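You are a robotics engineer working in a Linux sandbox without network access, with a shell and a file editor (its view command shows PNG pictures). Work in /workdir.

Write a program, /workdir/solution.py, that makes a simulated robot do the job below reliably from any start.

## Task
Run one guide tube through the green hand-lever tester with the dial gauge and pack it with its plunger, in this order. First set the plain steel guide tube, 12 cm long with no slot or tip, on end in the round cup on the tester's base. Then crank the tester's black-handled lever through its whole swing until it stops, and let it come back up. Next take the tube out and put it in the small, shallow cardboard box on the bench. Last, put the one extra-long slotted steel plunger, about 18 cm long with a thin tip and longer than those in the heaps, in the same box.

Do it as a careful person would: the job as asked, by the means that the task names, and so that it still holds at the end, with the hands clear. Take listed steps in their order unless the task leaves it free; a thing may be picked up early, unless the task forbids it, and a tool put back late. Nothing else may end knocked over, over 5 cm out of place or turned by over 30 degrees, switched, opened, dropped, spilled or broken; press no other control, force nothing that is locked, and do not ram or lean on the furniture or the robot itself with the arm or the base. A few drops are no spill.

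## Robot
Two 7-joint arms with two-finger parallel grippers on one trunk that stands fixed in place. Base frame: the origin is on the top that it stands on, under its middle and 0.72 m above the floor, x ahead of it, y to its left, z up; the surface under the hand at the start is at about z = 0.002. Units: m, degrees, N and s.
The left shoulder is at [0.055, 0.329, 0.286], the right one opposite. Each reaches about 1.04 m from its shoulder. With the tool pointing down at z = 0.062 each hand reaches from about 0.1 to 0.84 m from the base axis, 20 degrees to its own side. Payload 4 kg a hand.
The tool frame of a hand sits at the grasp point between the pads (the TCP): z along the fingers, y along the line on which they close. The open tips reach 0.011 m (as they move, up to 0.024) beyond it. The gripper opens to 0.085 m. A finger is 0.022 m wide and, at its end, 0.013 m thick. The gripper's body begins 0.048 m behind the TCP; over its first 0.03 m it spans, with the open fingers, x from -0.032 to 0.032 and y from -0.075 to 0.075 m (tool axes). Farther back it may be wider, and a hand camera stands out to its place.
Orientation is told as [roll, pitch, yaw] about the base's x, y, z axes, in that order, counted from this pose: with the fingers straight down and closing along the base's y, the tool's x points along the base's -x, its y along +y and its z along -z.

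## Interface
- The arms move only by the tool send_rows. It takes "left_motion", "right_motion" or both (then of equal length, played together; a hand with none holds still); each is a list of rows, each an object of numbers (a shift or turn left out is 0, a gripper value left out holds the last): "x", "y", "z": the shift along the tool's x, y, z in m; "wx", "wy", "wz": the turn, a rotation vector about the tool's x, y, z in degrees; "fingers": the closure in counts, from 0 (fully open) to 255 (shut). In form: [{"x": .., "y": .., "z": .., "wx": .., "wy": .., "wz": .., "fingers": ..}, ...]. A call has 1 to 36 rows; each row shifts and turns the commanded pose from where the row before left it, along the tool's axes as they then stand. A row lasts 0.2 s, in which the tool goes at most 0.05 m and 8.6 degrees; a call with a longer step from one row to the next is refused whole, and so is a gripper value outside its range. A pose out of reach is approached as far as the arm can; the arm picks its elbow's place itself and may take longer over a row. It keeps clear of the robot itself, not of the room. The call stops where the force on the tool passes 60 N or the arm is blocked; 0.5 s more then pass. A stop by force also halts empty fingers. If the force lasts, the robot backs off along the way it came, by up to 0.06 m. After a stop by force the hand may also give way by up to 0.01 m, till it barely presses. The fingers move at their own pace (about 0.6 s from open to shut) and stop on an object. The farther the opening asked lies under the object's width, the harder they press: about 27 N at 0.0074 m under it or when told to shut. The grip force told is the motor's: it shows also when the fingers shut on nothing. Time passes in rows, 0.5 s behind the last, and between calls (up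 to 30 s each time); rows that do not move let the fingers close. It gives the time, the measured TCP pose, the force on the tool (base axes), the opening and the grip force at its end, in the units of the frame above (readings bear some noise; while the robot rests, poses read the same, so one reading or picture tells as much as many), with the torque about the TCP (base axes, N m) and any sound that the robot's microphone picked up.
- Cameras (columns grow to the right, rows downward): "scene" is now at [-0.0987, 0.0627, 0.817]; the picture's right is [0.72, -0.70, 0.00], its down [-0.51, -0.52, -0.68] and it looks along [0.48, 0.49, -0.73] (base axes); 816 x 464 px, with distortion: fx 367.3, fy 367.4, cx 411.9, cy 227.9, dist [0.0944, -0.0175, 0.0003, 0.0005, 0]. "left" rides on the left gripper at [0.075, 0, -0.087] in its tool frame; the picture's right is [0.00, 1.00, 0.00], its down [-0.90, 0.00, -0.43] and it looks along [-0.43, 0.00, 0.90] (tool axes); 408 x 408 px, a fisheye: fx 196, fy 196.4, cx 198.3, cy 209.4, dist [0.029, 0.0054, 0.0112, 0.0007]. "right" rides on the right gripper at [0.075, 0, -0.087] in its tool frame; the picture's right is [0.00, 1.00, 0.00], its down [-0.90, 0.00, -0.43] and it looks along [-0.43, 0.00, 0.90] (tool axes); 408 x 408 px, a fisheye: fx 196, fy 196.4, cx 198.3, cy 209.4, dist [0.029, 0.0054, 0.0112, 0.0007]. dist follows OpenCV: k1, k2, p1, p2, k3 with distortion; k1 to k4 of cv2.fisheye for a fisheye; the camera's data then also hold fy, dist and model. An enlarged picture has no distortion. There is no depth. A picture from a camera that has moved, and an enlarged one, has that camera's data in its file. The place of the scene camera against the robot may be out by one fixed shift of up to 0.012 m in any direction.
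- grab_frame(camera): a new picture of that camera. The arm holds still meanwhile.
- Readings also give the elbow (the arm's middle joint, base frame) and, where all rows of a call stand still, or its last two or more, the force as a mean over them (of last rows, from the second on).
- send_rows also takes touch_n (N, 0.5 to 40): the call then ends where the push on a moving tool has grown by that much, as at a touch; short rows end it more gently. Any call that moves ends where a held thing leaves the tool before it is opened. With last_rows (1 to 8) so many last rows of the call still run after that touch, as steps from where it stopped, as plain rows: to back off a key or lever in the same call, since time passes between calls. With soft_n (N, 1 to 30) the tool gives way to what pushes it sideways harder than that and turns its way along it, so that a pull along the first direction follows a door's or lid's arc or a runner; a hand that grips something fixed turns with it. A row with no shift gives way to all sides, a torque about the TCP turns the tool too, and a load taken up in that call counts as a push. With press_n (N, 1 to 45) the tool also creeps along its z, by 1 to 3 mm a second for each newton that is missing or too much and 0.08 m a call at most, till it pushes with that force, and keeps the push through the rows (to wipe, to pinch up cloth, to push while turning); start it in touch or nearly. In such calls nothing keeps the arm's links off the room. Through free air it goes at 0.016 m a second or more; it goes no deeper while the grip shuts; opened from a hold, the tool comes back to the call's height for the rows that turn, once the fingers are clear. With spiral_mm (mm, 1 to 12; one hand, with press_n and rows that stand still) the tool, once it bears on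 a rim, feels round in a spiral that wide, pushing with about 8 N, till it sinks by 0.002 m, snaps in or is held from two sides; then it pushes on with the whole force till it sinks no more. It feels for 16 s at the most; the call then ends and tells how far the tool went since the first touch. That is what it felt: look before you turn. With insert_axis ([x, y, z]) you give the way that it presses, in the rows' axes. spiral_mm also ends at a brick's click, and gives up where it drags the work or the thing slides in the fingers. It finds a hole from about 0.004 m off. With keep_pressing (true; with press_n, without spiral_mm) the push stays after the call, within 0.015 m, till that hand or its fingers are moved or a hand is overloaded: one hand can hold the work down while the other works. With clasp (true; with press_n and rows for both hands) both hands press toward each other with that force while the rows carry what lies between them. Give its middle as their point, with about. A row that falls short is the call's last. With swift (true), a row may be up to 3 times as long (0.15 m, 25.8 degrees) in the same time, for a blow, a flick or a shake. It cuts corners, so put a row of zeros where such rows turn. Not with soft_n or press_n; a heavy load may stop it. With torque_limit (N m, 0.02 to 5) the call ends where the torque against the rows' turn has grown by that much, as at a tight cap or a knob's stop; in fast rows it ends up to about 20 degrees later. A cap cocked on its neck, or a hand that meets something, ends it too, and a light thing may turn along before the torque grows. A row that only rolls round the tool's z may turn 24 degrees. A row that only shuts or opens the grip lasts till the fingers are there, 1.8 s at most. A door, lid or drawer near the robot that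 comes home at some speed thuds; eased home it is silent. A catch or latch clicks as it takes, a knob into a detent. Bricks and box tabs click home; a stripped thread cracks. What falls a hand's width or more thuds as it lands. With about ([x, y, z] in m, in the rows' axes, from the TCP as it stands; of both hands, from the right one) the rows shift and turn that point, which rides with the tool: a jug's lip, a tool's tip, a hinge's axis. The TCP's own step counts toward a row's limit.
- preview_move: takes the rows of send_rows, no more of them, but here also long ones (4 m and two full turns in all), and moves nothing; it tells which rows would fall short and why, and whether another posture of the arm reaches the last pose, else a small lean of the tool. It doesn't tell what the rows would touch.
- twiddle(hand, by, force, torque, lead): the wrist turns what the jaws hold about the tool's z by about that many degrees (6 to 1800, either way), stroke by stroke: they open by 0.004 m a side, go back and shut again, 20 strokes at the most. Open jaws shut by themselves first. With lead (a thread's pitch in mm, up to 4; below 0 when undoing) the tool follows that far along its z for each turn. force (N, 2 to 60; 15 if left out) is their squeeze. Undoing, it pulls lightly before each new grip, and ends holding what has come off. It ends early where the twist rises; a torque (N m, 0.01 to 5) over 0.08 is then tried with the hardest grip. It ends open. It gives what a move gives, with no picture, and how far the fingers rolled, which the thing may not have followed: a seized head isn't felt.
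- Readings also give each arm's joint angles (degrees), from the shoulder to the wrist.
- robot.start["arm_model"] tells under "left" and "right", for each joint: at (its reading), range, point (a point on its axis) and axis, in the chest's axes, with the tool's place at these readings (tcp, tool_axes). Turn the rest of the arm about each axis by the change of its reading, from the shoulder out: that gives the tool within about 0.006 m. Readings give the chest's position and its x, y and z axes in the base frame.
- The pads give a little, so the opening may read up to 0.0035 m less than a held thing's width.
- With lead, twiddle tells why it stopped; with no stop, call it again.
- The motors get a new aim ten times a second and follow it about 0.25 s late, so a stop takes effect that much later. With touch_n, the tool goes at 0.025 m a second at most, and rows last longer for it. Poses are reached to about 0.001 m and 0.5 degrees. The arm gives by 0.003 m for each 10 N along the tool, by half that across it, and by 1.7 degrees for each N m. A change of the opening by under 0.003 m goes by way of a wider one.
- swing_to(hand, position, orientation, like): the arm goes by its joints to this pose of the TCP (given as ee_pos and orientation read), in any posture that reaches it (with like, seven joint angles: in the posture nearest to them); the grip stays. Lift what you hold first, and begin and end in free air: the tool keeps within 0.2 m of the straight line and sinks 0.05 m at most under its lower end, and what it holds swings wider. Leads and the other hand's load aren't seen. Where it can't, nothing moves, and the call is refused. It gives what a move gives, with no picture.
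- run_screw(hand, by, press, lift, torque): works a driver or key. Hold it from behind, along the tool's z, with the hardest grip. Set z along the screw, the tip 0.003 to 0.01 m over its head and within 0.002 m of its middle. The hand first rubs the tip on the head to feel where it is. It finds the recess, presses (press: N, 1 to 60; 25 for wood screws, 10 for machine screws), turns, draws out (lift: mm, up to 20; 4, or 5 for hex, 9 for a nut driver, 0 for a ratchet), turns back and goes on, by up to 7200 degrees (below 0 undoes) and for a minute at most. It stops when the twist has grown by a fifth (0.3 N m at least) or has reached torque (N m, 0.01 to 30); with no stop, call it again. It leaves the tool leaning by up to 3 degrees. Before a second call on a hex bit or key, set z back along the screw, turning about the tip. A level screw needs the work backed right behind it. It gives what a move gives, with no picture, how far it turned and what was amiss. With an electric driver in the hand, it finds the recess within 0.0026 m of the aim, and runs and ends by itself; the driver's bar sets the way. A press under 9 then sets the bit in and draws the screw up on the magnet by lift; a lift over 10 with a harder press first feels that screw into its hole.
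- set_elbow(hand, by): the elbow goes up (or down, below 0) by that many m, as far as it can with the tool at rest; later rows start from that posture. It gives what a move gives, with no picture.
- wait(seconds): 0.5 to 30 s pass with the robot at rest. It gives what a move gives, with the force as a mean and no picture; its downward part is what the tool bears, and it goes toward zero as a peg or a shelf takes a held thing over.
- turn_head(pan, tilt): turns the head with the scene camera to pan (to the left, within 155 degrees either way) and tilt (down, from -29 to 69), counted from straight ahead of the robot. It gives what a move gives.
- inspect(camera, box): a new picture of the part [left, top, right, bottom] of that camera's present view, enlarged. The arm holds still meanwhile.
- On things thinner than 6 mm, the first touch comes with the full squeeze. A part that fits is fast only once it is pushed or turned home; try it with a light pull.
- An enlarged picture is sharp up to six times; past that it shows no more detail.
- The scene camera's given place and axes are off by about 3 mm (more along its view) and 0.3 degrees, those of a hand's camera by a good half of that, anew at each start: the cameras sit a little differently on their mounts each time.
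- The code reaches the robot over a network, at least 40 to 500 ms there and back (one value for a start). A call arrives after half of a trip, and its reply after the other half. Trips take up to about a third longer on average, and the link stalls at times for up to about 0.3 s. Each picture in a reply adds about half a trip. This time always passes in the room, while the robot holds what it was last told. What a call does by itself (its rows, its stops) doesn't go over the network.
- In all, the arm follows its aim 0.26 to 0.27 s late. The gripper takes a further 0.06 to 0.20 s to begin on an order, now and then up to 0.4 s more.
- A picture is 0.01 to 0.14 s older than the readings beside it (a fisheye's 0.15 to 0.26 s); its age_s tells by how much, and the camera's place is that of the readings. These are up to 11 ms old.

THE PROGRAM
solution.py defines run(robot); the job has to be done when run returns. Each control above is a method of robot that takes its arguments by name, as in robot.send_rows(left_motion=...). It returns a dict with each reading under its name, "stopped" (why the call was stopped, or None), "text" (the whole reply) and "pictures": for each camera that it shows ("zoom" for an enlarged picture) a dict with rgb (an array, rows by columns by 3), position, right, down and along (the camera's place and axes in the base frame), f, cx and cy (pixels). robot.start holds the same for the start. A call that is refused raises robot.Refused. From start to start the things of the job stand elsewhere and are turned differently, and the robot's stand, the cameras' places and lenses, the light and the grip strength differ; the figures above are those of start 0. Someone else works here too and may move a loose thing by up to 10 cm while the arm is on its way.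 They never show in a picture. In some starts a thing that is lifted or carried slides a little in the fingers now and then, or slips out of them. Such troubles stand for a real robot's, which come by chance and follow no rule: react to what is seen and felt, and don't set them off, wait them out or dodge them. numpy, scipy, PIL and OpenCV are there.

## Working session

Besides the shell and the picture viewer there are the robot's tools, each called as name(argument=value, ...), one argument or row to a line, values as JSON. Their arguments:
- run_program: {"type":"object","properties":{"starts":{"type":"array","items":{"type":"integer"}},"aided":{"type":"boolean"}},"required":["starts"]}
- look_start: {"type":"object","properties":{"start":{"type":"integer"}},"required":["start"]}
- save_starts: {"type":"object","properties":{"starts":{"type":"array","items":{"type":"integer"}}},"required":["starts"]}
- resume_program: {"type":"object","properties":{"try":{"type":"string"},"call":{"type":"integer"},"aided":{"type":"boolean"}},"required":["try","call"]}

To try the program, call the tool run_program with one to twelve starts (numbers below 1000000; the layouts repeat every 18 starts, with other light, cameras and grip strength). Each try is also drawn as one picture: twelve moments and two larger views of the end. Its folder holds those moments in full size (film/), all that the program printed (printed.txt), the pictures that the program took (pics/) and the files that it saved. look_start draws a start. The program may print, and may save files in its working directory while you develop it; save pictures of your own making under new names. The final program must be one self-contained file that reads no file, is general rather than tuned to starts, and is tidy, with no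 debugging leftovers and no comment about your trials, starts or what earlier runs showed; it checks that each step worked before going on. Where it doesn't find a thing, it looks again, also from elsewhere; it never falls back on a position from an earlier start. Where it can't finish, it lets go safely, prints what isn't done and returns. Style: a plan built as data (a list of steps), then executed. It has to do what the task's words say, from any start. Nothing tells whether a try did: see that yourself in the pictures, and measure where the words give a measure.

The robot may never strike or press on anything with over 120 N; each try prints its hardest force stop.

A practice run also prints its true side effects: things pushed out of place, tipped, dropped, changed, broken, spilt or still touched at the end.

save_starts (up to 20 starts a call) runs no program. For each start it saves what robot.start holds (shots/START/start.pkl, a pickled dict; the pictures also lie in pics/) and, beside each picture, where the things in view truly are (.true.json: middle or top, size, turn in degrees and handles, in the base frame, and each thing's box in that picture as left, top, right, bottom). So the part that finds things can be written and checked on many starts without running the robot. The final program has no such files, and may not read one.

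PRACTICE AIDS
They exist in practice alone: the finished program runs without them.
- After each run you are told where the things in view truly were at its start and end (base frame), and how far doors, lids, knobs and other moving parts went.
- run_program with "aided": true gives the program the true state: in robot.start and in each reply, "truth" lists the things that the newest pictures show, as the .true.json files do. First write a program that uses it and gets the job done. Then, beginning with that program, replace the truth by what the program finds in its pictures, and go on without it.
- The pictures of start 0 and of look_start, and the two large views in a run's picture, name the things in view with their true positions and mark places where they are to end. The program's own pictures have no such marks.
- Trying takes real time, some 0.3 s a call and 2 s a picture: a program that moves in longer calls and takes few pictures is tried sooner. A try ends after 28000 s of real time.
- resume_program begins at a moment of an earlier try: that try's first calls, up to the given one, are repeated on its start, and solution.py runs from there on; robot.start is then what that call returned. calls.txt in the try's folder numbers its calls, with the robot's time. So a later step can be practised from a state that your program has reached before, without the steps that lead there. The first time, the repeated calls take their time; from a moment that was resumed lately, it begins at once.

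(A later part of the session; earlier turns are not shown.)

View /tmp/m.png

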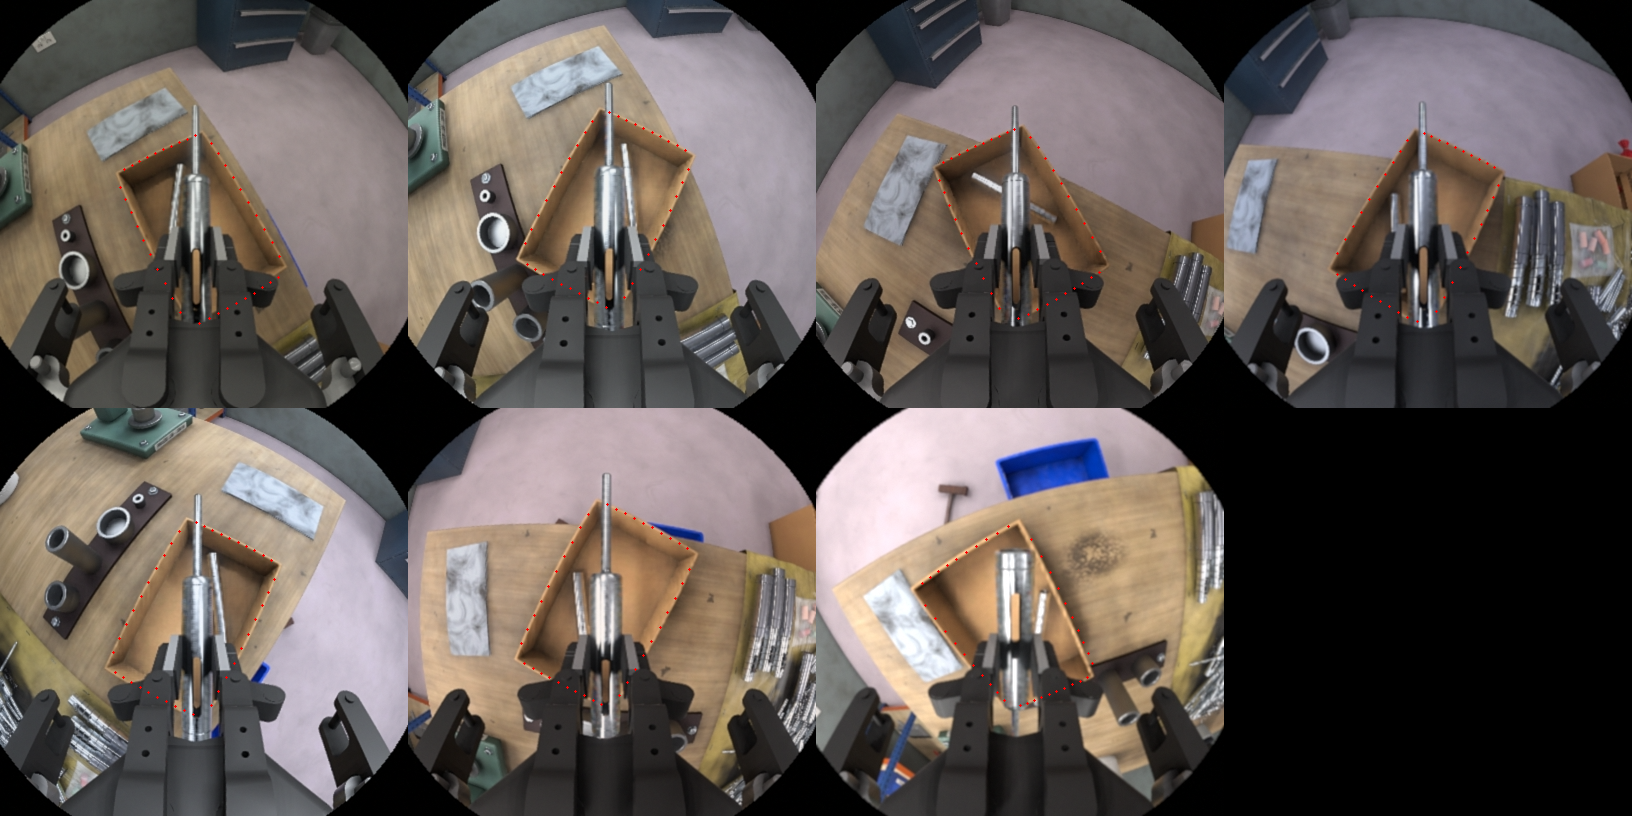

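```bash
cd /workdir && ls && wc -l src/*.py && cat build.sh && cat src/a_kin.py src/b_things.py src/b_view.py
```

```text
build.sh
cam.py
dev.py
edit.py
explore_base.py
fake.py
kin.py
lg.sh
old
pics
runs
s1.py
s2.py
s3.py
s4.py
s5.py
shots
sm.py
solution.py
src
start0
t1.py
t2.py
t3.py
t4.py
t5.py
t6.py
t7.py
t8.py
t9.py
tbl.py
  214 src/a_kin.py
   38 src/b_things.py
   92 src/b_view.py
  218 src/c_find.py
  189 src/d_plan.py
   92 src/e_hand.py
  398 src/f_job.py
   79 src/z_dev.py
 1320 total
#!/bin/bash
cd /workdir; cat src/a_kin.py src/b_things.py src/b_view.py src/c_find.py src/d_plan.py src/e_hand.py src/f_job.py > solution.py
for f in "$@"; do cat src/$f.py >> solution.py; done
from collections import namedtuple
from functools import partial
from itertools import islice, product

import cv2
import numpy as np
from scipy.spatial.transform import Rotation

UP = np.array([0.0, 0.0, 1.0])
FINGERS_DOWN = np.diag([-1.0, 1.0, -1.0])


def unit(v):
    v = np.asarray(v, float)
    return v / np.linalg.norm(v, axis=-1, keepdims=True)


def turn(axis, degrees):
    return Rotation.from_rotvec(np.radians(degrees) * np.asarray(axis, float)).as_matrix()


def heading(degrees):
    return np.array([np.cos(np.radians(degrees)), np.sin(np.radians(degrees)), 0.0])


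def bearing_of(T):
    return np.degrees(np.arctan2(T[1, 0], T[0, 0]))


def wrap(degrees):
    return (degrees + 180) % 360 - 180


def frame(origin, axes=None):
    T = np.eye(4)
    T[:3, 3] = origin
    if axes is not None:
        T[:3, :3] = axes
    return T


def carry_points(T, points):
    points = np.asarray(points, float)
    moved = points @ np.swapaxes(T[..., :3, :3], -1, -2)
    return moved + (T[..., :3, 3] if T.ndim == 2 else T[..., None, :3, 3])


def shifted(T, by):
    return frame(T[:3, 3] + by, T[:3, :3])


def tool_axes(roll, pitch, yaw):
    return Rotation.from_euler("xyz", [roll, pitch, yaw], degrees=True).as_matrix() @ FINGERS_DOWN


def level_frames(places):
    """Frames from rows of x, y, z, bearing, pitch: x along the bearing and raised by the pitch, y level, z below."""
    places = np.asarray(places, float)
    bearing, pitch = np.radians(places[..., 3]), np.radians(places[..., 4:5])
    ahead = np.stack([np.cos(bearing), np.sin(bearing), 0 * bearing], -1)
    T = np.zeros(places.shape[:-1] + (4, 4))
    T[..., :3, 0] = np.cos(pitch) * ahead + np.sin(pitch) * UP
    T[..., :3, 1] = np.cross(ahead, UP)
    T[..., :3, 2] = np.sin(pitch) * ahead - np.cos(pitch) * UP
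    T[..., :3, 3], T[..., 3, 3] = places[..., :3], 1
    return T


def place_of(T):
    """The inverse of level_frames."""
    ahead = unit(np.cross(UP, T[:3, 1]))
    return np.r_[T[:3, 3], np.degrees([np.arctan2(ahead[1], ahead[0]), np.arctan2(T[2, 0], T[:3, 0] @ ahead)])]


def between(a, b, count):
    """count poses on the straight way from a (left out) to b."""
    share = np.arange(1, count + 1)[:, None] / count
    twist = Rotation.from_matrix(a[:3, :3].T @ b[:3, :3]).as_rotvec()
    poses = np.tile(np.eye(4), (count, 1, 1))
    poses[:, :3, :3] = a[:3, :3] @ Rotation.from_rotvec(share * twist).as_matrix()
    poses[:, :3, 3] = a[:3, 3] + share * (b[:3, 3] - a[:3, 3])
    return poses


def gap(a, b):
    """Distance (m) and angle (degrees) between two poses."""
    angle = Rotation.from_matrix(a[:3, :3].T @ b[:3, :3]).magnitude()
    return np.linalg.norm(a[:3, 3] - b[:3, 3]), np.degrees(angle)


def subdivide(start, corners, step, step_degrees):
    poses = []
    for corner in corners:
        far, angle = gap(start, corner)
        poses.extend(between(start, corner, int(max(1, np.ceil(far / step), np.ceil(angle / step_degrees)))))
        start = corner
    return np.array(poses)


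class Arm:
    def __init__(self, start, hand):
        model = start["arm_model"][hand]
        chest = frame(start["chest position"], np.array(start["chest axes"]).T)
        self.zero = np.radians(model["at"])
        self.limits = np.radians(model["range"])
        self.points = carry_points(chest, model["point"])
        self.axes = unit(np.array(model["axis"]) @ chest[:3, :3].T)
        self.cross = np.array([np.cross(np.eye(3), axis) for axis in self.axes])
        self.tool = chest @ frame(model["tcp"], Rotation.from_matrix(np.array(model["tool_axes"]).T).as_matrix())
        tool, points, _ = self.forward(np.zeros((1, 7)))
        self.straight = tool[0, :3, :3]
        self.foot = points[0, 0] * [1, 1, 0]
        self.shoulder = self.foot + UP * points[0, 1, 2]
        self.upper, self.fore, self.wrist = np.diff([*points[0, [1, 3, 5], 2], tool[0, 2, 3]])

    def forward(self, q):
        n = len(q)
        R, t = np.tile(np.eye(3), (n, 1, 1)), np.zeros((n, 3))
        points, axes = np.empty((n, 7, 3)), np.empty((n, 7, 3))
        angle = (q - self.zero)[:, :, None, None]
        turns = np.eye(3) + np.sin(angle) * self.cross + (1 - np.cos(angle)) * (self.cross @ self.cross)
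        for j in range(7):
            points[:, j], axes[:, j] = R @ self.points[j] + t, R @ self.axes[j]
            R = R @ turns[:, j]
            t = points[:, j] - R @ self.points[j]
        tool = np.tile(np.eye(4), (n, 1, 1))
        tool[:, :3, :3], tool[:, :3, 3] = R @ self.tool[:3, :3], R @ self.tool[:3, 3] + t
        return tool, points, axes

    def settle(self, q, goals, rounds):
        for _ in range(rounds):
            tool, points, axes = self.forward(q)
            miss = np.c_[goals[:, :3, 3] - tool[:, :3, 3],
                         0.5 * np.cross(tool[:, :3, :3], goals[:, :3, :3], axis=1).sum(2)]
            J = np.concatenate([np.cross(axes, tool[:, None, :3, 3] - points), axes], 2)
            step = (J @ np.linalg.solve(J.transpose(0, 2, 1) @ J + 1e-4 * np.eye(6), miss[..., None]))[..., 0]
            q = q + step / np.maximum(1, np.abs(step).max(1, keepdims=True) / 0.3)
        return q, np.linalg.norm(miss, axis=1) < 0.004

    def track(self, q, paths):
        ways, followed = [], np.ones(len(q), bool)
        for k in range(paths.shape[1]):
            q, there = self.settle(q, paths[:, k], 3)
            ways.append(q)
            followed &= there
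        return np.stack(ways, 1), followed

    def margin(self, q):
        """Degrees left to the nearest joint limit; the elbow's count more, as the tool's pose fixes its angle."""
        return np.degrees(np.minimum(q - self.limits[:, 0], self.limits[:, 1] - q) * [1, 1, 1, 3, 1, 1, 1]).min(-1)

    def postures(self, poses, swings=range(-75, 76, 15)):
        """Joint angles that reach the poses, for several swings of the elbow and both wrist flips."""
        index = np.repeat(np.arange(len(poses)), len(swings))
        swing = np.radians(np.tile(swings, len(poses)))[:, None]
        goal = np.array(poses)[index]
        line = goal[:, :3, 3] - self.wrist * goal[:, :3, 2] - self.shoulder
        far = np.linalg.norm(line, axis=1)
        line = unit(line)
        side = unit(np.cross(UP, line))
        side = np.cos(swing) * side + np.sin(swing) * np.cross(line, side)
        bend = np.arccos(np.clip((far**2 - self.upper**2 - self.fore**2) / (2 * self.upper * self.fore), -1, 1))
        lift = np.arctan2(self.fore * np.sin(bend), self.upper + self.fore * np.cos(bend))[:, None]
        along = np.cos(lift) * line + np.sin(lift) * np.cross(line, side)
        upper = np.stack([np.cross(side, along), side, along], 2)
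        fore = upper @ Rotation.from_rotvec(bend[:, None] * [0, 1, 0]).as_matrix()
        shoulder, other = zyz(upper)
        shoulder = np.where(np.abs(shoulder[:, 2:]) <= np.abs(other[:, 2:]), shoulder, other) * [-1, 1, 1]
        wrists = zyz(fore.transpose(0, 2, 1) @ goal[:, :3, :3] @ self.straight.T)
        q = np.vstack([np.c_[shoulder, bend, wrist] for wrist in wrists])
        index = np.tile(index, 2)
        q, there = self.settle(q, np.array(poses)[index], 6)
        good = there & (self.margin(q) > 2)
        return q[good], index[good]


def zyz(R):
    """Both sets of z-y-z angles of rotation matrices."""
    tilt = np.arccos(np.clip(R[:, 2, 2], -1, 1))
    return [np.c_[np.arctan2(s * R[:, 1, 2], s * R[:, 0, 2]), s * tilt, np.arctan2(s * R[:, 2, 1], -s * R[:, 2, 0])]
            for s in (1, -1)]


def block(place, low, high, rounding=0.0):
    low, high = np.array(low, float), np.array(high, float)
    return place @ frame((low + high) / 2), (high - low) / 2 - rounding, rounding


def distance_to(blocks, points):
    nearest = np.full(points.shape[:-1], 1.0)
    for place, half, rounding in blocks:
        out = np.abs((points - place[:3, 3]) @ place[:3, :3]) - half
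        d = np.linalg.norm(np.maximum(out, 0), axis=-1) + np.minimum(out.max(-1), 0) - rounding
        nearest = np.minimum(nearest, d)
    return nearest


def tip_reach(opening):
    return 0.011 + 0.0133 * np.sqrt(max(0.0, 1 - (opening / 0.086) ** 2)) ** 1.6


def hand_spheres(opening):
    """Rows of x, y, z, radius in the tool frame that cover the wrist, the camera and the gripper."""
    half, tip = opening / 2, tip_reach(opening)
    spheres = [(0, 0, z, 0.042) for z in (-0.12, -0.15, -0.18, -0.21, -0.245, -0.28)]
    spheres += [(0.08, 0, -0.094, 0.022), (0.055, 0, -0.108, 0.012), (-0.038, 0, -0.096, 0.024)]
    spheres += [(0.06, y, -0.147, 0.021) for y in (-0.03, 0, 0.03)]
    for side in (-1, 1):
        spheres += [(x, side * (half + 0.007), tip - z, 0.0075) for x in (-0.005, 0.005) for z in (0.007, 0.019, 0.031)]
        spheres += [(0, side * (half + y), tip - 0.052, 0.012) for y in (0.009, 0.021)]
        spheres += [(x, side * (half / 2 + 0.012), tip / 2 - 0.058, 0.013) for x in (-0.009, 0.009)]
        spheres += [(0, side * 0.066, z, 0.013) for z in (-0.046, -0.066, -0.086)]
        spheres += [(0, side * 0.016, -0.078, 0.032)]
    return np.array(spheres)


# A rod is a row of cylinders (from, to, radius) along its x; it is gripped at x = balance.
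Rod = namedtuple("Rod", "name parts balance")
TUBE = Rod("guide tube", ((-0.059, 0.059, 0.007),), -0.008)
TUBE_ABOVE_RIM = Rod("guide tube", ((-0.059, -0.045, 0.007), (-0.045, 0.02, 0.007)), 0.0)
PLUNGER = Rod("long plunger", ((-0.0925, 0.0225, 0.01), (0.0225, 0.0925, 0.0035)), -0.028)

# Cuboids are a low and a high corner in the thing's own frame, which lies on the bench.
BOX = (-0.0935, -0.0585, 0.0), (0.0935, 0.0585, 0.048)
BOX_FLOOR = 0.004
BOX_WALLS = [((x * 0.093 - 0.001, -0.0585, 0), (x * 0.093 + 0.001, 0.0585, 0.048)) for x in (-1, 1)]
BOX_WALLS += [((-0.0935, y * 0.058 - 0.001, 0), (0.0935, y * 0.058 + 0.001, 0.048)) for y in (-1, 1)]
STRIP = (-0.128, -0.026, 0.0), (0.128, 0.026, 0.012)
STRIP_PARTS = [STRIP, ((-0.1, -0.022, 0), (0.1, 0.022, 0.051)), ((-0.042, -0.018, 0), (0.042, 0.018, 0.102))]

# The tester's frame lies under the cup, with x pointing away from the column.
PLATE = (-0.13, -0.066, 0.0), (0.059, 0.066, 0.022)
TESTER_PARTS = [((-0.13, -0.066, -0.05), (0.059, 0.066, 0.015)), ((-0.12, -0.027, 0), (-0.068, 0.027, 0.37)),
                ((-0.12, -0.04, 0.287), (0.042, 0.055, 0.373)), ((-0.015, -0.015, 0.224), (0.015, 0.015, 0.44)),
                ((-0.02, -0.02, 0), (0.02, 0.02, 0.064))]
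CUP_FLOOR, CUP_RIM, CUP_INNER, CUP_OUTER = 0.039, 0.063, 0.0143, 0.0194
LEVER_PIVOT, LEVER_REST, LEVER_SWING = (-0.045, 0.042, 0.329), -5.6, 80.0
HANDLE = Rod("lever handle", ((0.122, 0.216, 0.012),), 0.18)


def diameter(rod):
    return 2 * rod.parts[0][2]


def rod_spheres(rod):
    return np.array([(x, 0, 0, radius) for first, last, radius in rod.parts
                     for x in np.linspace(first + radius, last - radius, 7)])


def lever_frame(tester, angle):
    """The frame at the pivot with x along the lever, cranked by the angle."""
    return tester @ frame(LEVER_PIVOT, turn((0, 1, 0), LEVER_REST + angle - 90))


def ramp(values, low, high):
    return np.clip((values - low) / (high - low), 0, 1)


def log_colour(rgb):
    """Blueness, greenness and lightness of each pixel."""
    r, g, b = np.moveaxis(np.log(rgb.astype(np.float32) + 8), -1, 0)
    return np.dstack([b - r, g - (r + b) / 2, (r + g + b) / 3])


class View:
    """A picture of the hand camera: its geometry, and its colours counted from those of the bench's wood."""

    def __init__(self, picture, tool, opening, wood=None):
        self.tool = tool
        self.eye = np.array(picture["position"], float)
        self.axes = np.array([picture["right"], picture["down"], picture["along"]], float)
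        self.focal = np.array([picture["f"], picture.get("fy", picture["f"])])
        self.middle = np.array([picture["cx"], picture["cy"]]) - 0.5
        self.fisheye = picture["dist"] if picture.get("model") == "fisheye" else None
        self.colour = log_colour(picture["rgb"])
        self.open = self.unhidden(opening)
        if wood is None:
            ahead = Chart(tool[:3, 3], 0.15, 0.005, 0.0)
            wood = np.median(self.sample(self.colour, ahead.points), (0, 1))
        self.wood = wood
        self.colour -= wood
        blue, green, light = np.moveaxis(cv2.GaussianBlur(self.colour, (0, 0), 0.7), -1, 0)
        self.blue, self.light = blue, light
        self.steel = ramp(blue, 0.05, 0.45) * ramp(green, 0.08, 0.03) * ramp(light, -1.6, -1.0)
        self.paint = ramp(blue, 0.15, 0.35) * ramp(green, 0.01, 0.07)
        self.card = ramp(blue, -0.08, -0.3) * ramp(green, 0.1, 0.05)
        self.dark = ramp(light, -0.2, -0.6) * ramp(blue, -0.2, -0.05) * ramp(green, 0.0, -0.04)
        self.bare = (np.abs(blue) < 0.15) & (np.abs(green) < 0.05) & (light > -0.55)

    def project(self, points):
        x, y, z = np.moveaxis((points - self.eye) @ self.axes.T, -1, 0)
        if self.fisheye is None:
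            scale = 1 / np.maximum(z, 1e-3)
        else:
            off = np.hypot(x, y) + 1e-9
            angle = np.arctan2(off, z)
            scale = angle * np.polyval([*self.fisheye[::-1], 1], angle * angle) / off
        return np.stack([x * scale, y * scale], -1) * self.focal + self.middle

    def sample(self, image, points):
        return pick(image, self.project(points))

    def cover(self, points):
        """1 inside the convex outline of the points, 0 elsewhere."""
        mask = np.zeros(self.colour.shape[:2], np.float32)
        pixels = np.clip(self.project(points).reshape(-1, 2), -9999, 9999)
        return cv2.fillConvexPoly(mask, cv2.convexHull(pixels.round().astype(np.int32)), 1)

    def unhidden(self, opening):
        """1 where the picture shows the room, 0 on the hand itself and outside the lens's circle."""
        mask = np.zeros(self.colour.shape[:2], np.float32)
        if self.fisheye is None:
            mask[3:-3, 3:-3] = 1
        else:
            cv2.circle(mask, tuple(self.middle.astype(int)), int(1.08 * self.focal[0]), 1, -1)
        spheres = hand_spheres(opening)
        spheres = spheres[spheres[:, 0] < 0.04]
        circle = np.linspace(0, 2 * np.pi, 16, endpoint=False)[:, None]
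        for centre, radius in zip(carry_points(self.tool, spheres[:, :3]), spheres[:, 3]):
            sight = unit(centre - self.eye)
            if sight @ self.axes[2] > 0.3:
                side = unit(np.cross(sight, self.axes[1]))
                rim = centre + 1.15 * radius * (np.cos(circle) * side + np.sin(circle) * np.cross(sight, side))
                mask *= 1 - self.cover(rim)
        return mask


def pick(image, pixels):
    """The image's values at pixel places of any shape; 0 outside it."""
    flat = pixels.reshape(-1, 2).astype(np.float32)
    padded = np.zeros((-(-len(flat) // 1024) * 1024, 2), np.float32)
    padded[:len(flat)] = flat
    values = cv2.remap(image.astype(np.float32, copy=False), padded.reshape(-1, 1024, 2), None, cv2.INTER_LINEAR)
    return values.reshape(len(padded), -1)[:len(flat)].reshape(pixels.shape[:-1] + image.shape[2:])


class Chart:
    """A square grid of level points around a middle: rows go along y, columns along x."""

    def __init__(self, middle, reach, step, height):
        ticks = step * np.arange(-round(reach / step), round(reach / step) + 1)
        x, y = np.meshgrid(middle[0] + ticks, middle[1] + ticks)
        self.points, self.step = np.dstack([x, y, np.full_like(x, height)]), step
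        self.far = np.hypot(x - middle[0], y - middle[1])
```

```bash
cd /workdir && cat src/c_find.py
```

```text
def outside(x, y, low, high):
    """How far points lie outside a rectangle; below 0 inside it."""
    return np.max([low[0] - x, x - high[0], low[1] - y, y - high[1]], 0)


def contrast(inside, around, strictness=1.0):
    return (inside / inside.sum() - strictness * around / around.sum()).astype(np.float32)


def search(view, feature, chart, pattern, reach, turns, doubt=0.0):
    """The level frame in the chart at which the weakest part of a pattern answers best, and that answer."""
    seen = view.sample(feature * view.open, chart.points)
    grid = Chart((0, 0), reach, chart.step, 0.0).points
    best, place = -np.inf, None
    for degrees in turns:
        x, y, _ = np.moveaxis(grid @ turn(UP, degrees), -1, 0)
        answer = np.min([cv2.filter2D(seen, -1, part, borderType=cv2.BORDER_CONSTANT) for part in pattern(x, y)], 0)
        answer = answer - doubt
        at = np.unravel_index(answer.argmax(), answer.shape)
        if answer[at] > best:
            best, place = answer[at], frame(chart.points[at] * [1, 1, 0], turn(UP, degrees))
    return place, best


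def fit(view, feature, outline, guess, spread, blurs, either_way=False):
    """Moves a thing from a guessed frame until its outline lies on the picture's edges.

    spread gives the doubt along and about the thing's axes (m, degrees). Returns the frame and, for each piece
    of the outline, how much the feature drops across it."""
    random = np.random.default_rng(0)
    spread = np.array(spread, float)
    layers = feature.reshape(*feature.shape[:2], -1)

    def frames(changes):
        T = np.tile(np.eye(4), (len(changes), 1, 1))
        T[:, :3, 3] = (changes * spread)[:, :3]
        T[:, :3, :3] = Rotation.from_rotvec((changes * spread)[:, 3:], degrees=True).as_matrix()
        return guess @ T

    def drops(changes):
        T = frames(changes)
        pixels = view.project(carry_points(T, points.reshape(-1, 3)))
        slope = pick(across, pixels) * normals[:, :1] + pick(down, pixels) * normals[:, 1:]
        drop = -slope.reshape(len(T), *points.shape[:2], -1).mean(2)
        return np.linalg.norm(drop, axis=-1) if either_way else drop[..., 0]

    mean, scatter = np.zeros(6), np.eye(6)
    for blur in blurs:
        smooth = cv2.GaussianBlur(layers, (0, 0), blur).reshape(layers.shape)
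        weight = 2.5 * blur * cv2.erode(view.open, np.ones((int(2 * blur) + 1,) * 2))[..., None]
        down, across = (slope * weight for slope in np.gradient(smooth, axis=(0, 1)))
        place = frames(mean[None])[0]
        points, outward = outline(carry_points(np.linalg.inv(place), view.eye))
        ends = view.project(carry_points(place, np.stack([points, points + 1e-3 * outward]).reshape(2, -1, 3)))
        normals = unit(ends[1] - ends[0])
        scatter = scatter + 0.02 * np.eye(6)
        for _ in range(8):
            changes = random.multivariate_normal(mean, scatter, 200)
            merit = drops(changes).mean(1) - 0.002 * (changes**2).sum(1)
            chosen = changes[np.argsort(-merit)[:25]]
            scatter = 0.3 * scatter + 0.7 * (chosen - mean).T @ (chosen - mean) / len(chosen)
            mean = chosen.mean(0)
    return frames(mean[None])[0], drops(mean[None])[0]


PIECE = np.linspace(-0.8, 0.8, 10)[:, None]


def cuboid_outline(low, high):
    """The four level edges of an upright cuboid that part it from the bench, as seen from an eye."""
    low, high = np.array(low), np.array(high)

    def outline(eye):
        points, outward = [], []
        for axis, sign in ((0, 1), (0, -1), (1, 1), (1, -1)):
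            out, along = sign * np.eye(3)[axis], np.eye(3)[1 - axis]
            edge = (low + high) / 2 + (out + PIECE * along) * (high - low) / 2
            edge[:, 2] = low[2] if (eye - edge[0]) @ out > 0 else high[2]
            points.append(edge)
            outward.append(np.tile(out, (len(PIECE), 1)))
        return np.array(points), np.array(outward)
    return outline


def cuboid_pattern(low, high, slack):
    def pattern(x, y):
        out = outside(x, y, low, high)
        return [contrast(out < 0, (out > slack) & (out < slack + 0.015))]
    return pattern


def stretches(rod):
    """The rod's parts, cut into short cylinders."""
    for first, last, radius in rod.parts:
        cuts = np.linspace(first, last, max(round((last - first) / 0.038), 1) + 1)
        yield from ((a, b, radius) for a, b in zip(cuts, cuts[1:]))


def rod_outline(rod):
    """Pieces of a rod's outline: its two ends first, then both sides stretch by stretch."""
    def outline(eye):
        far = np.hypot(eye[1], eye[2])
        toward = eye * [0, 1, 1] / far
        along = np.eye(3)[0]
        side = np.cross(along, toward)
        points, outward = [], []
        for sign, end, radius in ((-1, rod.parts[0][0], rod.parts[0][2]), (1, rod.parts[-1][1], rod.parts[-1][2])):
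            facing = -np.sign(sign * (eye[0] - end))
            points.append(end * along + radius * (PIECE * side + facing * np.sqrt(1 - PIECE**2) * toward))
            outward.append(np.tile(sign * along, (len(PIECE), 1)))
        for (first, last, radius), sign in product(stretches(rod), (-1, 1)):
            out = radius / far * toward + sign * np.sqrt(1 - (radius / far) ** 2) * side
            points.append((first + last + PIECE * (last - first)) / 2 * along + radius * out)
            outward.append(np.tile(out, (len(PIECE), 1)))
        return np.array(points), np.array(outward)
    return outline


def rod_pattern(rod, strictness):
    def pattern(x, y):
        outs = [outside(x, y, (first, -radius), (last, radius)) for first, last, radius in stretches(rod)]
        off = np.min(outs, 0)
        return [0.007 / min(radius, 0.007) * contrast(out < 0, (off > 0.004) & (out < 0.014), strictness)
                for out, (_, _, radius) in zip(outs, stretches(rod))]
    return pattern


def rim_outline(eye):
    """The outer and the inner edge of the cup's bright rim."""
    angle = np.linspace(0, 2 * np.pi, 40, endpoint=False).reshape(4, -1)
    out = np.dstack([np.cos(angle), np.sin(angle), 0 * angle])
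    return np.vstack([CUP_OUTER * out, CUP_INNER * out]) + CUP_RIM * UP, np.vstack([out, -out])


def tester_pattern(x, y):
    out, off = outside(x, y, *PLATE), np.hypot(x, y)
    return [contrast((out < 0) & (off > 0.035), (out > 0.008) & (out < 0.025)),
            contrast((out < 0) & (off > 0.035) & (off < 0.05), off < 0.025)]


def corners_of(place, low, high):
    return carry_points(place, list(product(*zip(low, high))))


def rod_ends(rod, place):
    return carry_points(place, [(rod.parts[0][0], 0, 0), (rod.parts[-1][1], 0, 0)])


def beyond(place, cuboid, points):
    """How far points lie outside a cuboid's ground plan."""
    x, y, _ = np.moveaxis(carry_points(np.linalg.inv(place), points), -1, 0)
    return outside(x, y, *cuboid)


def spot_tester(view, middle):
    place, answer = search(view, view.paint, Chart(middle, 0.5, 0.005, PLATE[1][2]), tester_pattern, 0.18, range(0, 360, 6))
    if answer > 0.35:
        return fit(view, view.paint, cuboid_outline(*PLATE), place, (0.006, 0.006, 0, 0, 0, 3), (3, 1.5, 1))[0]


def spot_strip(view, middle):
    place, answer = search(view, view.dark, Chart(middle, 0.45, 0.005, 0.01), cuboid_pattern(*STRIP, 0.006), 0.16, range(0, 180, 5))
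    if answer > 0.35:
        return fit(view, view.dark, cuboid_outline(*STRIP), place, (0.006, 0.004, 0, 0, 0, 3), (2, 1))[0]


def spot_box(view, middle, reach):
    chart = Chart(middle, reach + 0.14, 0.005, 0.035)
    place, answer = search(view, view.card, chart, cuboid_pattern(*BOX, 0.015), 0.16, range(0, 180, 6),
                           chart.far > reach)
    if answer > 0.35:
        place, drops = fit(view, view.card, cuboid_outline(*BOX), place, (0.012, 0.012, 0, 0, 0, 6), (8, 4, 2, 1))
        if np.sort(drops)[1] > 0.1 or min(drops[:2].max(), drops[2:].max()) > 0.25:
            return place


def spot_rod(view, rod, middle, reach, bench, hidden=(), boxed=False):
    """The level frame of a lying rod within reach of a point; the (rod, frame) pairs in hidden are left aside."""
    steel, radius = view.steel, diameter(rod) / 2
    if bench.box is not None:
        inside = view.cover(corners_of(bench.box, (-0.092, -0.057, 0.004), (0.092, 0.057, 0.03)))
        steel = inside * ramp(view.blue, -0.15, 0.35) + (1 - inside) * steel * (not boxed)
    for other, place in hidden:
        for first, last, r in other.parts:
            steel = steel * (1 - view.cover(corners_of(place, (first - 0.003, -r - 0.001, -r / 2), (last + 0.003, r + 0.001, r / 2))))
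    chart = Chart(middle, reach + 0.11, 0.003, radius)
    place, answer = search(view, steel, chart, rod_pattern(rod, 1 if boxed else 2), 0.11, range(0, 180 * len(rod.parts), 5),
                           0.7 * chart.far * (not boxed) + (chart.far > reach))
    if answer < 0.2:
        return None
    centre = place[:3, 3] + radius * UP
    centre += (view.eye - centre) * bench.support(centre) / (view.eye - centre)[2]
    guess = level_frames([*centre, bearing_of(place), 0])
    return fit(view, steel, rod_outline(rod), guess, (0.005, 0.003, 0, 0, 0, 3), (3, 1.5, 1))[0]


def prominence(view, feature, rod, place):
    """How much more of a feature a rod shows than the ground beside it, on the rod's weakest stretch."""
    side = unit(np.cross(place[:3, 0], view.eye - place[:3, 3]))
    margins = []
    for first, last, radius in stretches(rod):
        band = carry_points(place, np.linspace(first, last, 12)[:, None] * [1, 0, 0]) + radius * PIECE[:, None] / 2 * side
        on, left, right = (np.median(view.sample(feature, band + by * radius * side)) for by in (0, -1.8, 1.8))
        margins.append(on - (left + right) / 2)
    return min(margins)


def changes(view, before, place):
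    """Where a picture differs from an earlier one from the same pose, for things as far off as the place."""
    rows, columns = np.mgrid[:len(view.open), :len(view.open)]
    rays = np.dstack([(np.dstack([columns, rows]) - view.middle) / view.focal, np.ones_like(rows)]) @ view.axes
    points = view.eye + rays * np.linalg.norm(place - view.eye)
    now, then = (cv2.GaussianBlur(colour, (0, 0), 1.0) for colour in (view.colour, before.sample(before.colour, points)))
    now -= np.median(now - then, (0, 1))
    change = now - np.clip(now, cv2.erode(then, np.ones((7, 7))), cv2.dilate(then, np.ones((7, 7))))
    return ramp(np.linalg.norm(change * np.float32([1, 2, 1]), axis=-1), 0.02, 0.12) * before.sample(before.open, points)
```

```bash
cd /workdir && cat src/d_plan.py src/e_hand.py
```

```text
HOME = np.radians([0, 0, 0, 90, 0, 90, 90])
# Cuboids around the arm's foot that the hand stays out of: the other arm's side, the trunk's, and off the bench.
KEEP_OUT = [((-2, -2, -1), (2, -0.48, 2)), ((-2, -2, -1), (-0.1, -0.15, 2)), ((-2, 0.7, -1), (2, 2, 2))]


def strain(margin, least, ample):
    """0 for an ample margin, rising to 1 at the least that will do; endless below that."""
    return np.where(margin < least, np.inf, ramp(margin, ample, least) ** 2)


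def hold_for(rod, tilt, backward=False, deeper=0.0):
    """The rod's frame in the tool frame, for a leaning hand whose fingertips end just short of the rod's far side."""
    lean, radius = np.radians(tilt), diameter(rod) / 2
    rise = tip_reach(2 * radius) * np.cos(lean) + 0.011 * np.sin(lean) + 0.0015 - radius - deeper
    along = rod.balance - (-1 if backward else 1) * rise * np.tan(lean)
    return np.linalg.inv(level_frames([along, 0, rise, 180 * backward, tilt])) @ level_frames(np.zeros(5))


def lying_spot(place, lift):
    """A spot is three places of a rod, from the one where the carrying ends to the one where it rests."""
    return np.array(place) + np.array([[0, 0, lift, 0, 0], [0, 0, 0.02, 0, 0], [0, 0, 0, 0, 0]])


def standing_spot(middle, bearing):
    back = 0.09 * heading(bearing)
    return np.array([[*(middle + by), bearing, -90] for by in (back + 0.042 * UP, 0.042 * UP, 0 * UP)])


def resample(places, count):
    """Evenly spread places along the lines through the given ones."""
    steps = np.diff(places, axis=0)
    length = np.r_[0, np.cumsum(np.linalg.norm(steps * [1, 1, 1, 0.002, 0.002], axis=1) + 1e-6)]
    return np.stack([np.interp(np.linspace(0, length[-1], count), length, column) for column in np.transpose(places)], 1)


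def crossing(start, end, via, height, long_way):
    """Places that take a rod up, over a point to the side of the straight line, and down, turning it on the way."""
    swing = wrap(end[3] - start[3])
    end = np.r_[end[:3], start[3] + swing - long_way * np.copysign(360, swing), end[4]]
    corners = np.array([start, start, (start + end) / 2, end, end])
    corners[1:4, 2] = np.maximum(corners[1:4, 2], height)
    corners[2, :2] += via
    return resample(corners, 24)


class Bench:
    """What the pictures have shown of the bench, and the room that it leaves the arm."""

    def __init__(self, arm):
        self.arm = arm
        self.tester = self.strip = self.box = None
        self.rods = {}
        self.chart = Chart(arm.foot + [0.36, 0.03, 0], 0.45, 0.005, 0.0)
        self.bare = np.zeros(self.chart.points.shape[:2], bool)

    def note_bare(self, view):
        self.bare |= view.sample(view.bare * view.open, self.chart.points) > 0.9

    def bare_around(self, points):
        """How far the wood is bare around points, not counting the rods."""
        disc = cv2.getStructuringElement(cv2.MORPH_ELLIPSE, (7, 7))
        bare = cv2.morphologyEx(self.bare.astype(np.uint8), cv2.MORPH_CLOSE, disc)
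        reach = cv2.distanceTransform(bare, cv2.DIST_L2, 3) * self.chart.step
        return pick(reach, (points[..., :2] - self.chart.points[0, 0, :2]) / self.chart.step)

    def support(self, point):
        """The height of what a rod lies on at this point."""
        if self.box is not None and beyond(self.box, BOX, point) < 0:
            return BOX_FLOOR
        return PLATE[1][2] if beyond(self.tester, PLATE, point) < 0 else 0.0

    def blocks(self, without=()):
        found = [block(frame(self.arm.foot), *part) for part in KEEP_OUT]
        for name, place, parts in (("tester", self.tester, TESTER_PARTS), ("strip", self.strip, STRIP_PARTS),
                                   ("box", self.box, BOX_WALLS)):
            if place is not None and name not in without:
                found += [block(place, *part) for part in parts]
        if self.tester is not None and HANDLE not in without:
            found.append(block(lever_frame(self.tester, 0), (0, -0.013, -0.013), (0.222, 0.013, 0.013), 0.012))
        for rod, place in self.rods.items():
            if rod not in without:
                found += [block(place, (a, -r, -r), (b, r, r), r) for a, b, r in rod.parts]
        return found

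    def room(self, frames, spheres, without=(), floor=-0.01):
        """The distance from spheres that ride on the frames to the nearest thing."""
        centres = carry_points(frames, spheres[:, :3])
        shoulder = block(frame(self.arm.foot), (-0.052, -0.052, -0.1), (0.052, 0.052, 0.345), 0.052)
        nearest = np.minimum(distance_to(self.blocks(without) + [shoulder], centres), centres[..., 2] - floor)
        return (nearest - spheres[:, 3]).min(-1)

    def arm_room(self, q, without=()):
        _, joints, _ = self.arm.forward(q.reshape(-1, 7))
        share = np.linspace(0, 1, 7)[:, None]
        points = np.concatenate([joints[:, [a]] + share * (joints[:, [b]] - joints[:, [a]]) for a, b in ((1, 3), (3, 5))], 1)
        nearest = np.minimum(distance_to(self.blocks({"strip", "box", TUBE, PLUNGER, *without}), points), points[..., 2] - 0.06)
        return nearest.min(1).reshape(q.shape[:-1]) - 0.06

    def follow(self, q, paths, least=6.0, without=()):
        """The cost of leading the tool along paths from postures, and the postures that it ends in."""
        ways, followed = self.arm.track(q, paths)
        cost = np.where(followed, strain(self.arm.margin(ways).min(1), least, 25), np.inf)
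        good = np.isfinite(cost)
        cost[good] += strain(self.arm_room(ways[good][:, ::-2], without).min(1), 0.015, 0.07)
        return cost + 0.02 * np.abs(np.diff(ways, axis=1)).sum((1, 2)), ways[:, -1]

    def best_entry(self, paths, costs, q_now, without=()):
        """Of several paths of the tool: the cost and number of the best, and the posture to begin it in."""
        usable = np.flatnonzero(np.isfinite(costs))
        q, index = self.arm.postures(paths[usable, 0]) if len(usable) else ([], [])
        if not len(q):
            return np.inf, None, None
        total = costs[usable[index]] + self.follow(q, paths[usable[index]], without=without)[0]
        total += 0.15 * np.abs(q - q_now).max(1) + 0.1 * np.abs(q - HOME)[:, [2, 4]].sum(1)
        best = total.argmin()
        return total[best], usable[index[best]], q[best]

    def carries(self, rod, hold, start, spots, vias, heights):
        """Ways to bring a held rod from a place to rest on one of the spots: (cost, spot number, rod's places)."""
        options = list(product(range(len(spots)), vias, heights, (0, 1)))
        ways = np.array([crossing(start, spots[k][0][0], via, height, long_way) for k, via, height, long_way in options])
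        index = np.array([option[0] for option in options])
        frames, grip = level_frames(ways), np.linalg.inv(hold)
        hand = hand_spheres(diameter(rod) + 0.012)
        rooms = np.minimum(self.room(frames @ grip, hand, {rod}), self.room(frames, rod_spheres(rod), {rod}, 0.0))
        ends = np.array([resample(spot, 6) for spot, _ in spots])
        ends_room = self.room(level_frames(ends) @ grip, hand, {"box", TUBE, PLUNGER}).min(1)
        cost = (strain(ends_room, 0.004, 0.03) + [extra for _, extra in spots])[index]
        cost += strain(rooms.min(1) + np.maximum(0, 0.02 - rooms[:, 0]), 0.014, 0.03)
        danger = 1 + 15 * ways[:, 1:, 2] + 5 * ramp(self.bare_around(ways[:, 1:]), 0.06, 0.02)
        cost += 0.5 * (danger * np.linalg.norm(np.diff(ways[..., :3], axis=1), axis=-1)).sum(1)
        return cost, index, np.concatenate([ways, ends[index, 1:]], 1)

    def box_spots(self, rod):
        """The plunger fits only along a diagonal of the box; the tube goes beside that diagonal."""
        x, y, angle = (-0.032, 0.013, 33.0) if rod is TUBE else (0.001, -0.001, 28.0)
        spots = []
        for side, end in product((1, -1), (1, -1)):
            middle = carry_points(self.box, (end * x, end * side * y, BOX_FLOOR + diameter(rod) / 2))
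            place = np.r_[middle, bearing_of(self.box) + side * angle + 90 - 90 * end, 0]
            rest = level_frames(place)
            crowding = min(self.room(rest, rod_spheres(rod), {rod, "box"}, -1),
                           self.room(rest, np.array([(rod.balance, s * 0.017, 0, 0.01) for s in (-1, 1)]), {rod, "box"}, -1))
            spots.append((lying_spot(place, 0.1), 3 * ramp(crowding, 0.004, -0.012)))
        return spots

    def free_spots(self, rod, near):
        """Spots on bare wood from which a rod is easily picked up again, the nearest first."""
        points = self.chart.points[::6, ::6].reshape(-1, 3) + diameter(rod) / 2 * UP
        reach = np.linalg.norm(points - self.arm.foot, axis=1)
        points = points[(reach > 0.27) & (reach < 0.55) & (self.bare_around(points) > 0.05)]
        places = np.array([[*point, near[3] + by, 0] for point in points for by in (0, -45, 45, -90, 90)]).reshape(-1, 5)
        frames = level_frames(places)
        room = np.minimum(self.room(frames, rod_spheres(rod), {rod}, -1),
                          self.bare_around(carry_points(frames, rod_spheres(rod)[:, :3])).min(1) + 0.02)
        cost = strain(room, 0.04, 0.08) + np.linalg.norm((places - near) * [3, 3, 0, 0.003, 0], axis=1)
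        return [(lying_spot(places[k], 0.05), cost[k]) for k in np.argsort(cost)[:8] if np.isfinite(cost[k])]

    def swing_is_clear(self, a, b, opening):
        count = int(np.degrees(np.abs(b - a).max()) / 3) + 3
        q = np.linspace(a, b, count)
        tools = self.arm.forward(q)[0]
        rooms = np.minimum(self.room(tools, hand_spheres(opening), floor=0.06), self.arm_room(q))
        gain = 0.001 * np.arange(count) - 0.003
        return (rooms >= np.minimum(0.03, np.minimum(rooms[0] + gain, rooms[-1] + gain[::-1]))).all()

    def routes(self, start, goal, opening):
        """Lists of postures that lead an empty hand to the goal by clear swings, the shortest first."""
        if self.swing_is_clear(start, goal, opening):
            yield [goal]
        random = np.random.default_rng(0)
        vias = start + np.clip(random.uniform(-0.2, 1.2, (600, 1)), 0, 1) * (goal - start)
        vias[:, 1:4] += random.uniform(0, 1.3, (600, 1)) * (HOME - vias)[:, 1:4]
        vias += random.uniform(0, 0.5, (600, 1)) * random.normal(size=vias.shape)
        rooms = np.minimum(self.room(self.arm.forward(vias)[0], hand_spheres(opening), floor=0.06), self.arm_room(vias))
        vias = vias[(rooms > 0.05) & (self.arm.margin(vias) > 10)]
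        vias = vias[np.argsort(np.abs(vias - start).max(1) + np.abs(vias - goal).max(1))]
        firsts, lasts = [], []
        for via in vias:
            first, last = self.swing_is_clear(start, via, opening), self.swing_is_clear(via, goal, opening)
            if first and last:
                yield [via, goal]
            firsts += [via] * bool(first)
            lasts += [via] * bool(last)
        for first, last in product(firsts[:20], lasts[:20]):
            if self.swing_is_clear(first, last, opening):
                yield [first, last, goal]


class Setback(Exception):
    """A step didn't go as planned."""


class Hand:
    """The left arm with its gripper and camera."""

    def __init__(self, robot):
        self.robot, self.reading = robot, robot.start
        self.arm = Arm(robot.start, "left")
        self.first_view = View(robot.start["pictures"]["left"], self.pose, self.width)

    @property
    def pose(self):
        return frame(self.reading["left_ee_pos"], tool_axes(*self.reading["left_orientation"]))

    @property
    def q(self):
        return np.radians(self.reading["left_joint angles"])

    @property
    def width(self):
        return self.reading["left_grip_width"]

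    @property
    def force(self):
        return np.array(self.reading["left_ft_force"])

    def holds(self, rod):
        return -0.004 < self.width - diameter(rod) < 0.0025

    def look(self, points=None):
        """A new picture, enlarged around the points if there are any."""
        if points is None:
            picture = self.robot.grab_frame(camera="left")["pictures"]["left"]
        else:
            pixels = self.first_view.project(carry_points(self.first_view.tool @ np.linalg.inv(self.pose), points))
            middle, half = (pixels.min(0) + pixels.max(0)) / 2, max(np.ptp(pixels, axis=0).max() / 2, 34)
            box = np.clip(np.r_[middle - half, middle + half], 0, len(self.first_view.open))
            picture = self.robot.inspect(camera="left", box=[int(edge) for edge in box])["pictures"]["zoom"]
        return View(picture, self.pose, self.width, self.first_view.wood)

    def grip(self, opening):
        self.reading = self.robot.send_rows(left_motion=[{"fingers": round(255 * (1 - opening / 0.085))}])

    def swing(self, q):
        """Goes straight by the joints, in legs over which the tool stays near a straight line."""
        poses = self.arm.forward(np.linspace(self.q, q, 20))[0]
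        path, pose = poses[:, :3, 3], poses[-1]
        astray = np.linalg.norm(path[:, None] - np.linspace(path[0], path[-1], 40), axis=-1).min(1).max()
        if astray > 0.15 or path[:, 2].min() < min(path[0, 2], path[-1, 2]) - 0.035:
            self.swing((self.q + q) / 2)
            self.swing(q)
            return
        angles = Rotation.from_matrix(pose[:3, :3] @ FINGERS_DOWN).as_euler("xyz", degrees=True)
        self.reading = self.robot.swing_to(hand="left", position=pose[:3, 3].tolist(), orientation=angles.tolist(),
                                           like=np.degrees(q).tolist())
        if self.reading["stopped"]:
            raise Setback("a swing was stopped: " + self.reading["stopped"])

    def glide(self, corners, step=0.02, touch=None):
        """Leads the tool through poses; tells whether a touch ended the move."""
        touched = self.play([self.pose, *corners], step, touch)
        far, angle = gap(self.pose, corners[-1])
        if not touched and (far > 0.012 or angle > 4):
            raise Setback("the hand fell short of its aim")
        return touched

    def play(self, corners, step, touch=None):
        """Sends the rows that lead from the first pose through the others, easing in and out."""
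        dense = np.concatenate([corners[:1], subdivide(corners[0], corners[1:], step / 6, 1.0)])
        effort = np.r_[0, np.cumsum([max(far / step, angle / 5) for far, angle in map(gap, dense, dense[1:])])]
        count = int(np.ceil(effort[-1] + 2))
        pace = np.minimum(np.minimum(np.arange(count) + 1, count - np.arange(count)), 3)
        marks = np.searchsorted(effort, np.cumsum(pace) / pace.sum() * effort[-1] - 1e-9)
        poses = dense[np.r_[0, np.minimum(marks, len(dense) - 1)]]
        rows = []
        for change in np.linalg.inv(poses[:-1]) @ poses[1:]:
            values = np.r_[change[:3, 3], Rotation.from_matrix(change[:3, :3]).as_rotvec(degrees=True)]
            rows.append(dict(zip(("x", "y", "z", "wx", "wy", "wz"), values.tolist())))
        rows += [{"x": 0.0}] * 2
        options = {} if touch is None else {"touch_n": touch}
        for part in np.array_split(np.arange(len(rows)), -(-len(rows) // 36)):
            self.reading = self.robot.send_rows(left_motion=[rows[k] for k in part], **options)
            why = self.reading["stopped"]
            if why and "as much as was asked" in why:
                return True
            if why:
                raise Setback("a move was stopped: " + why)
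        return False
```

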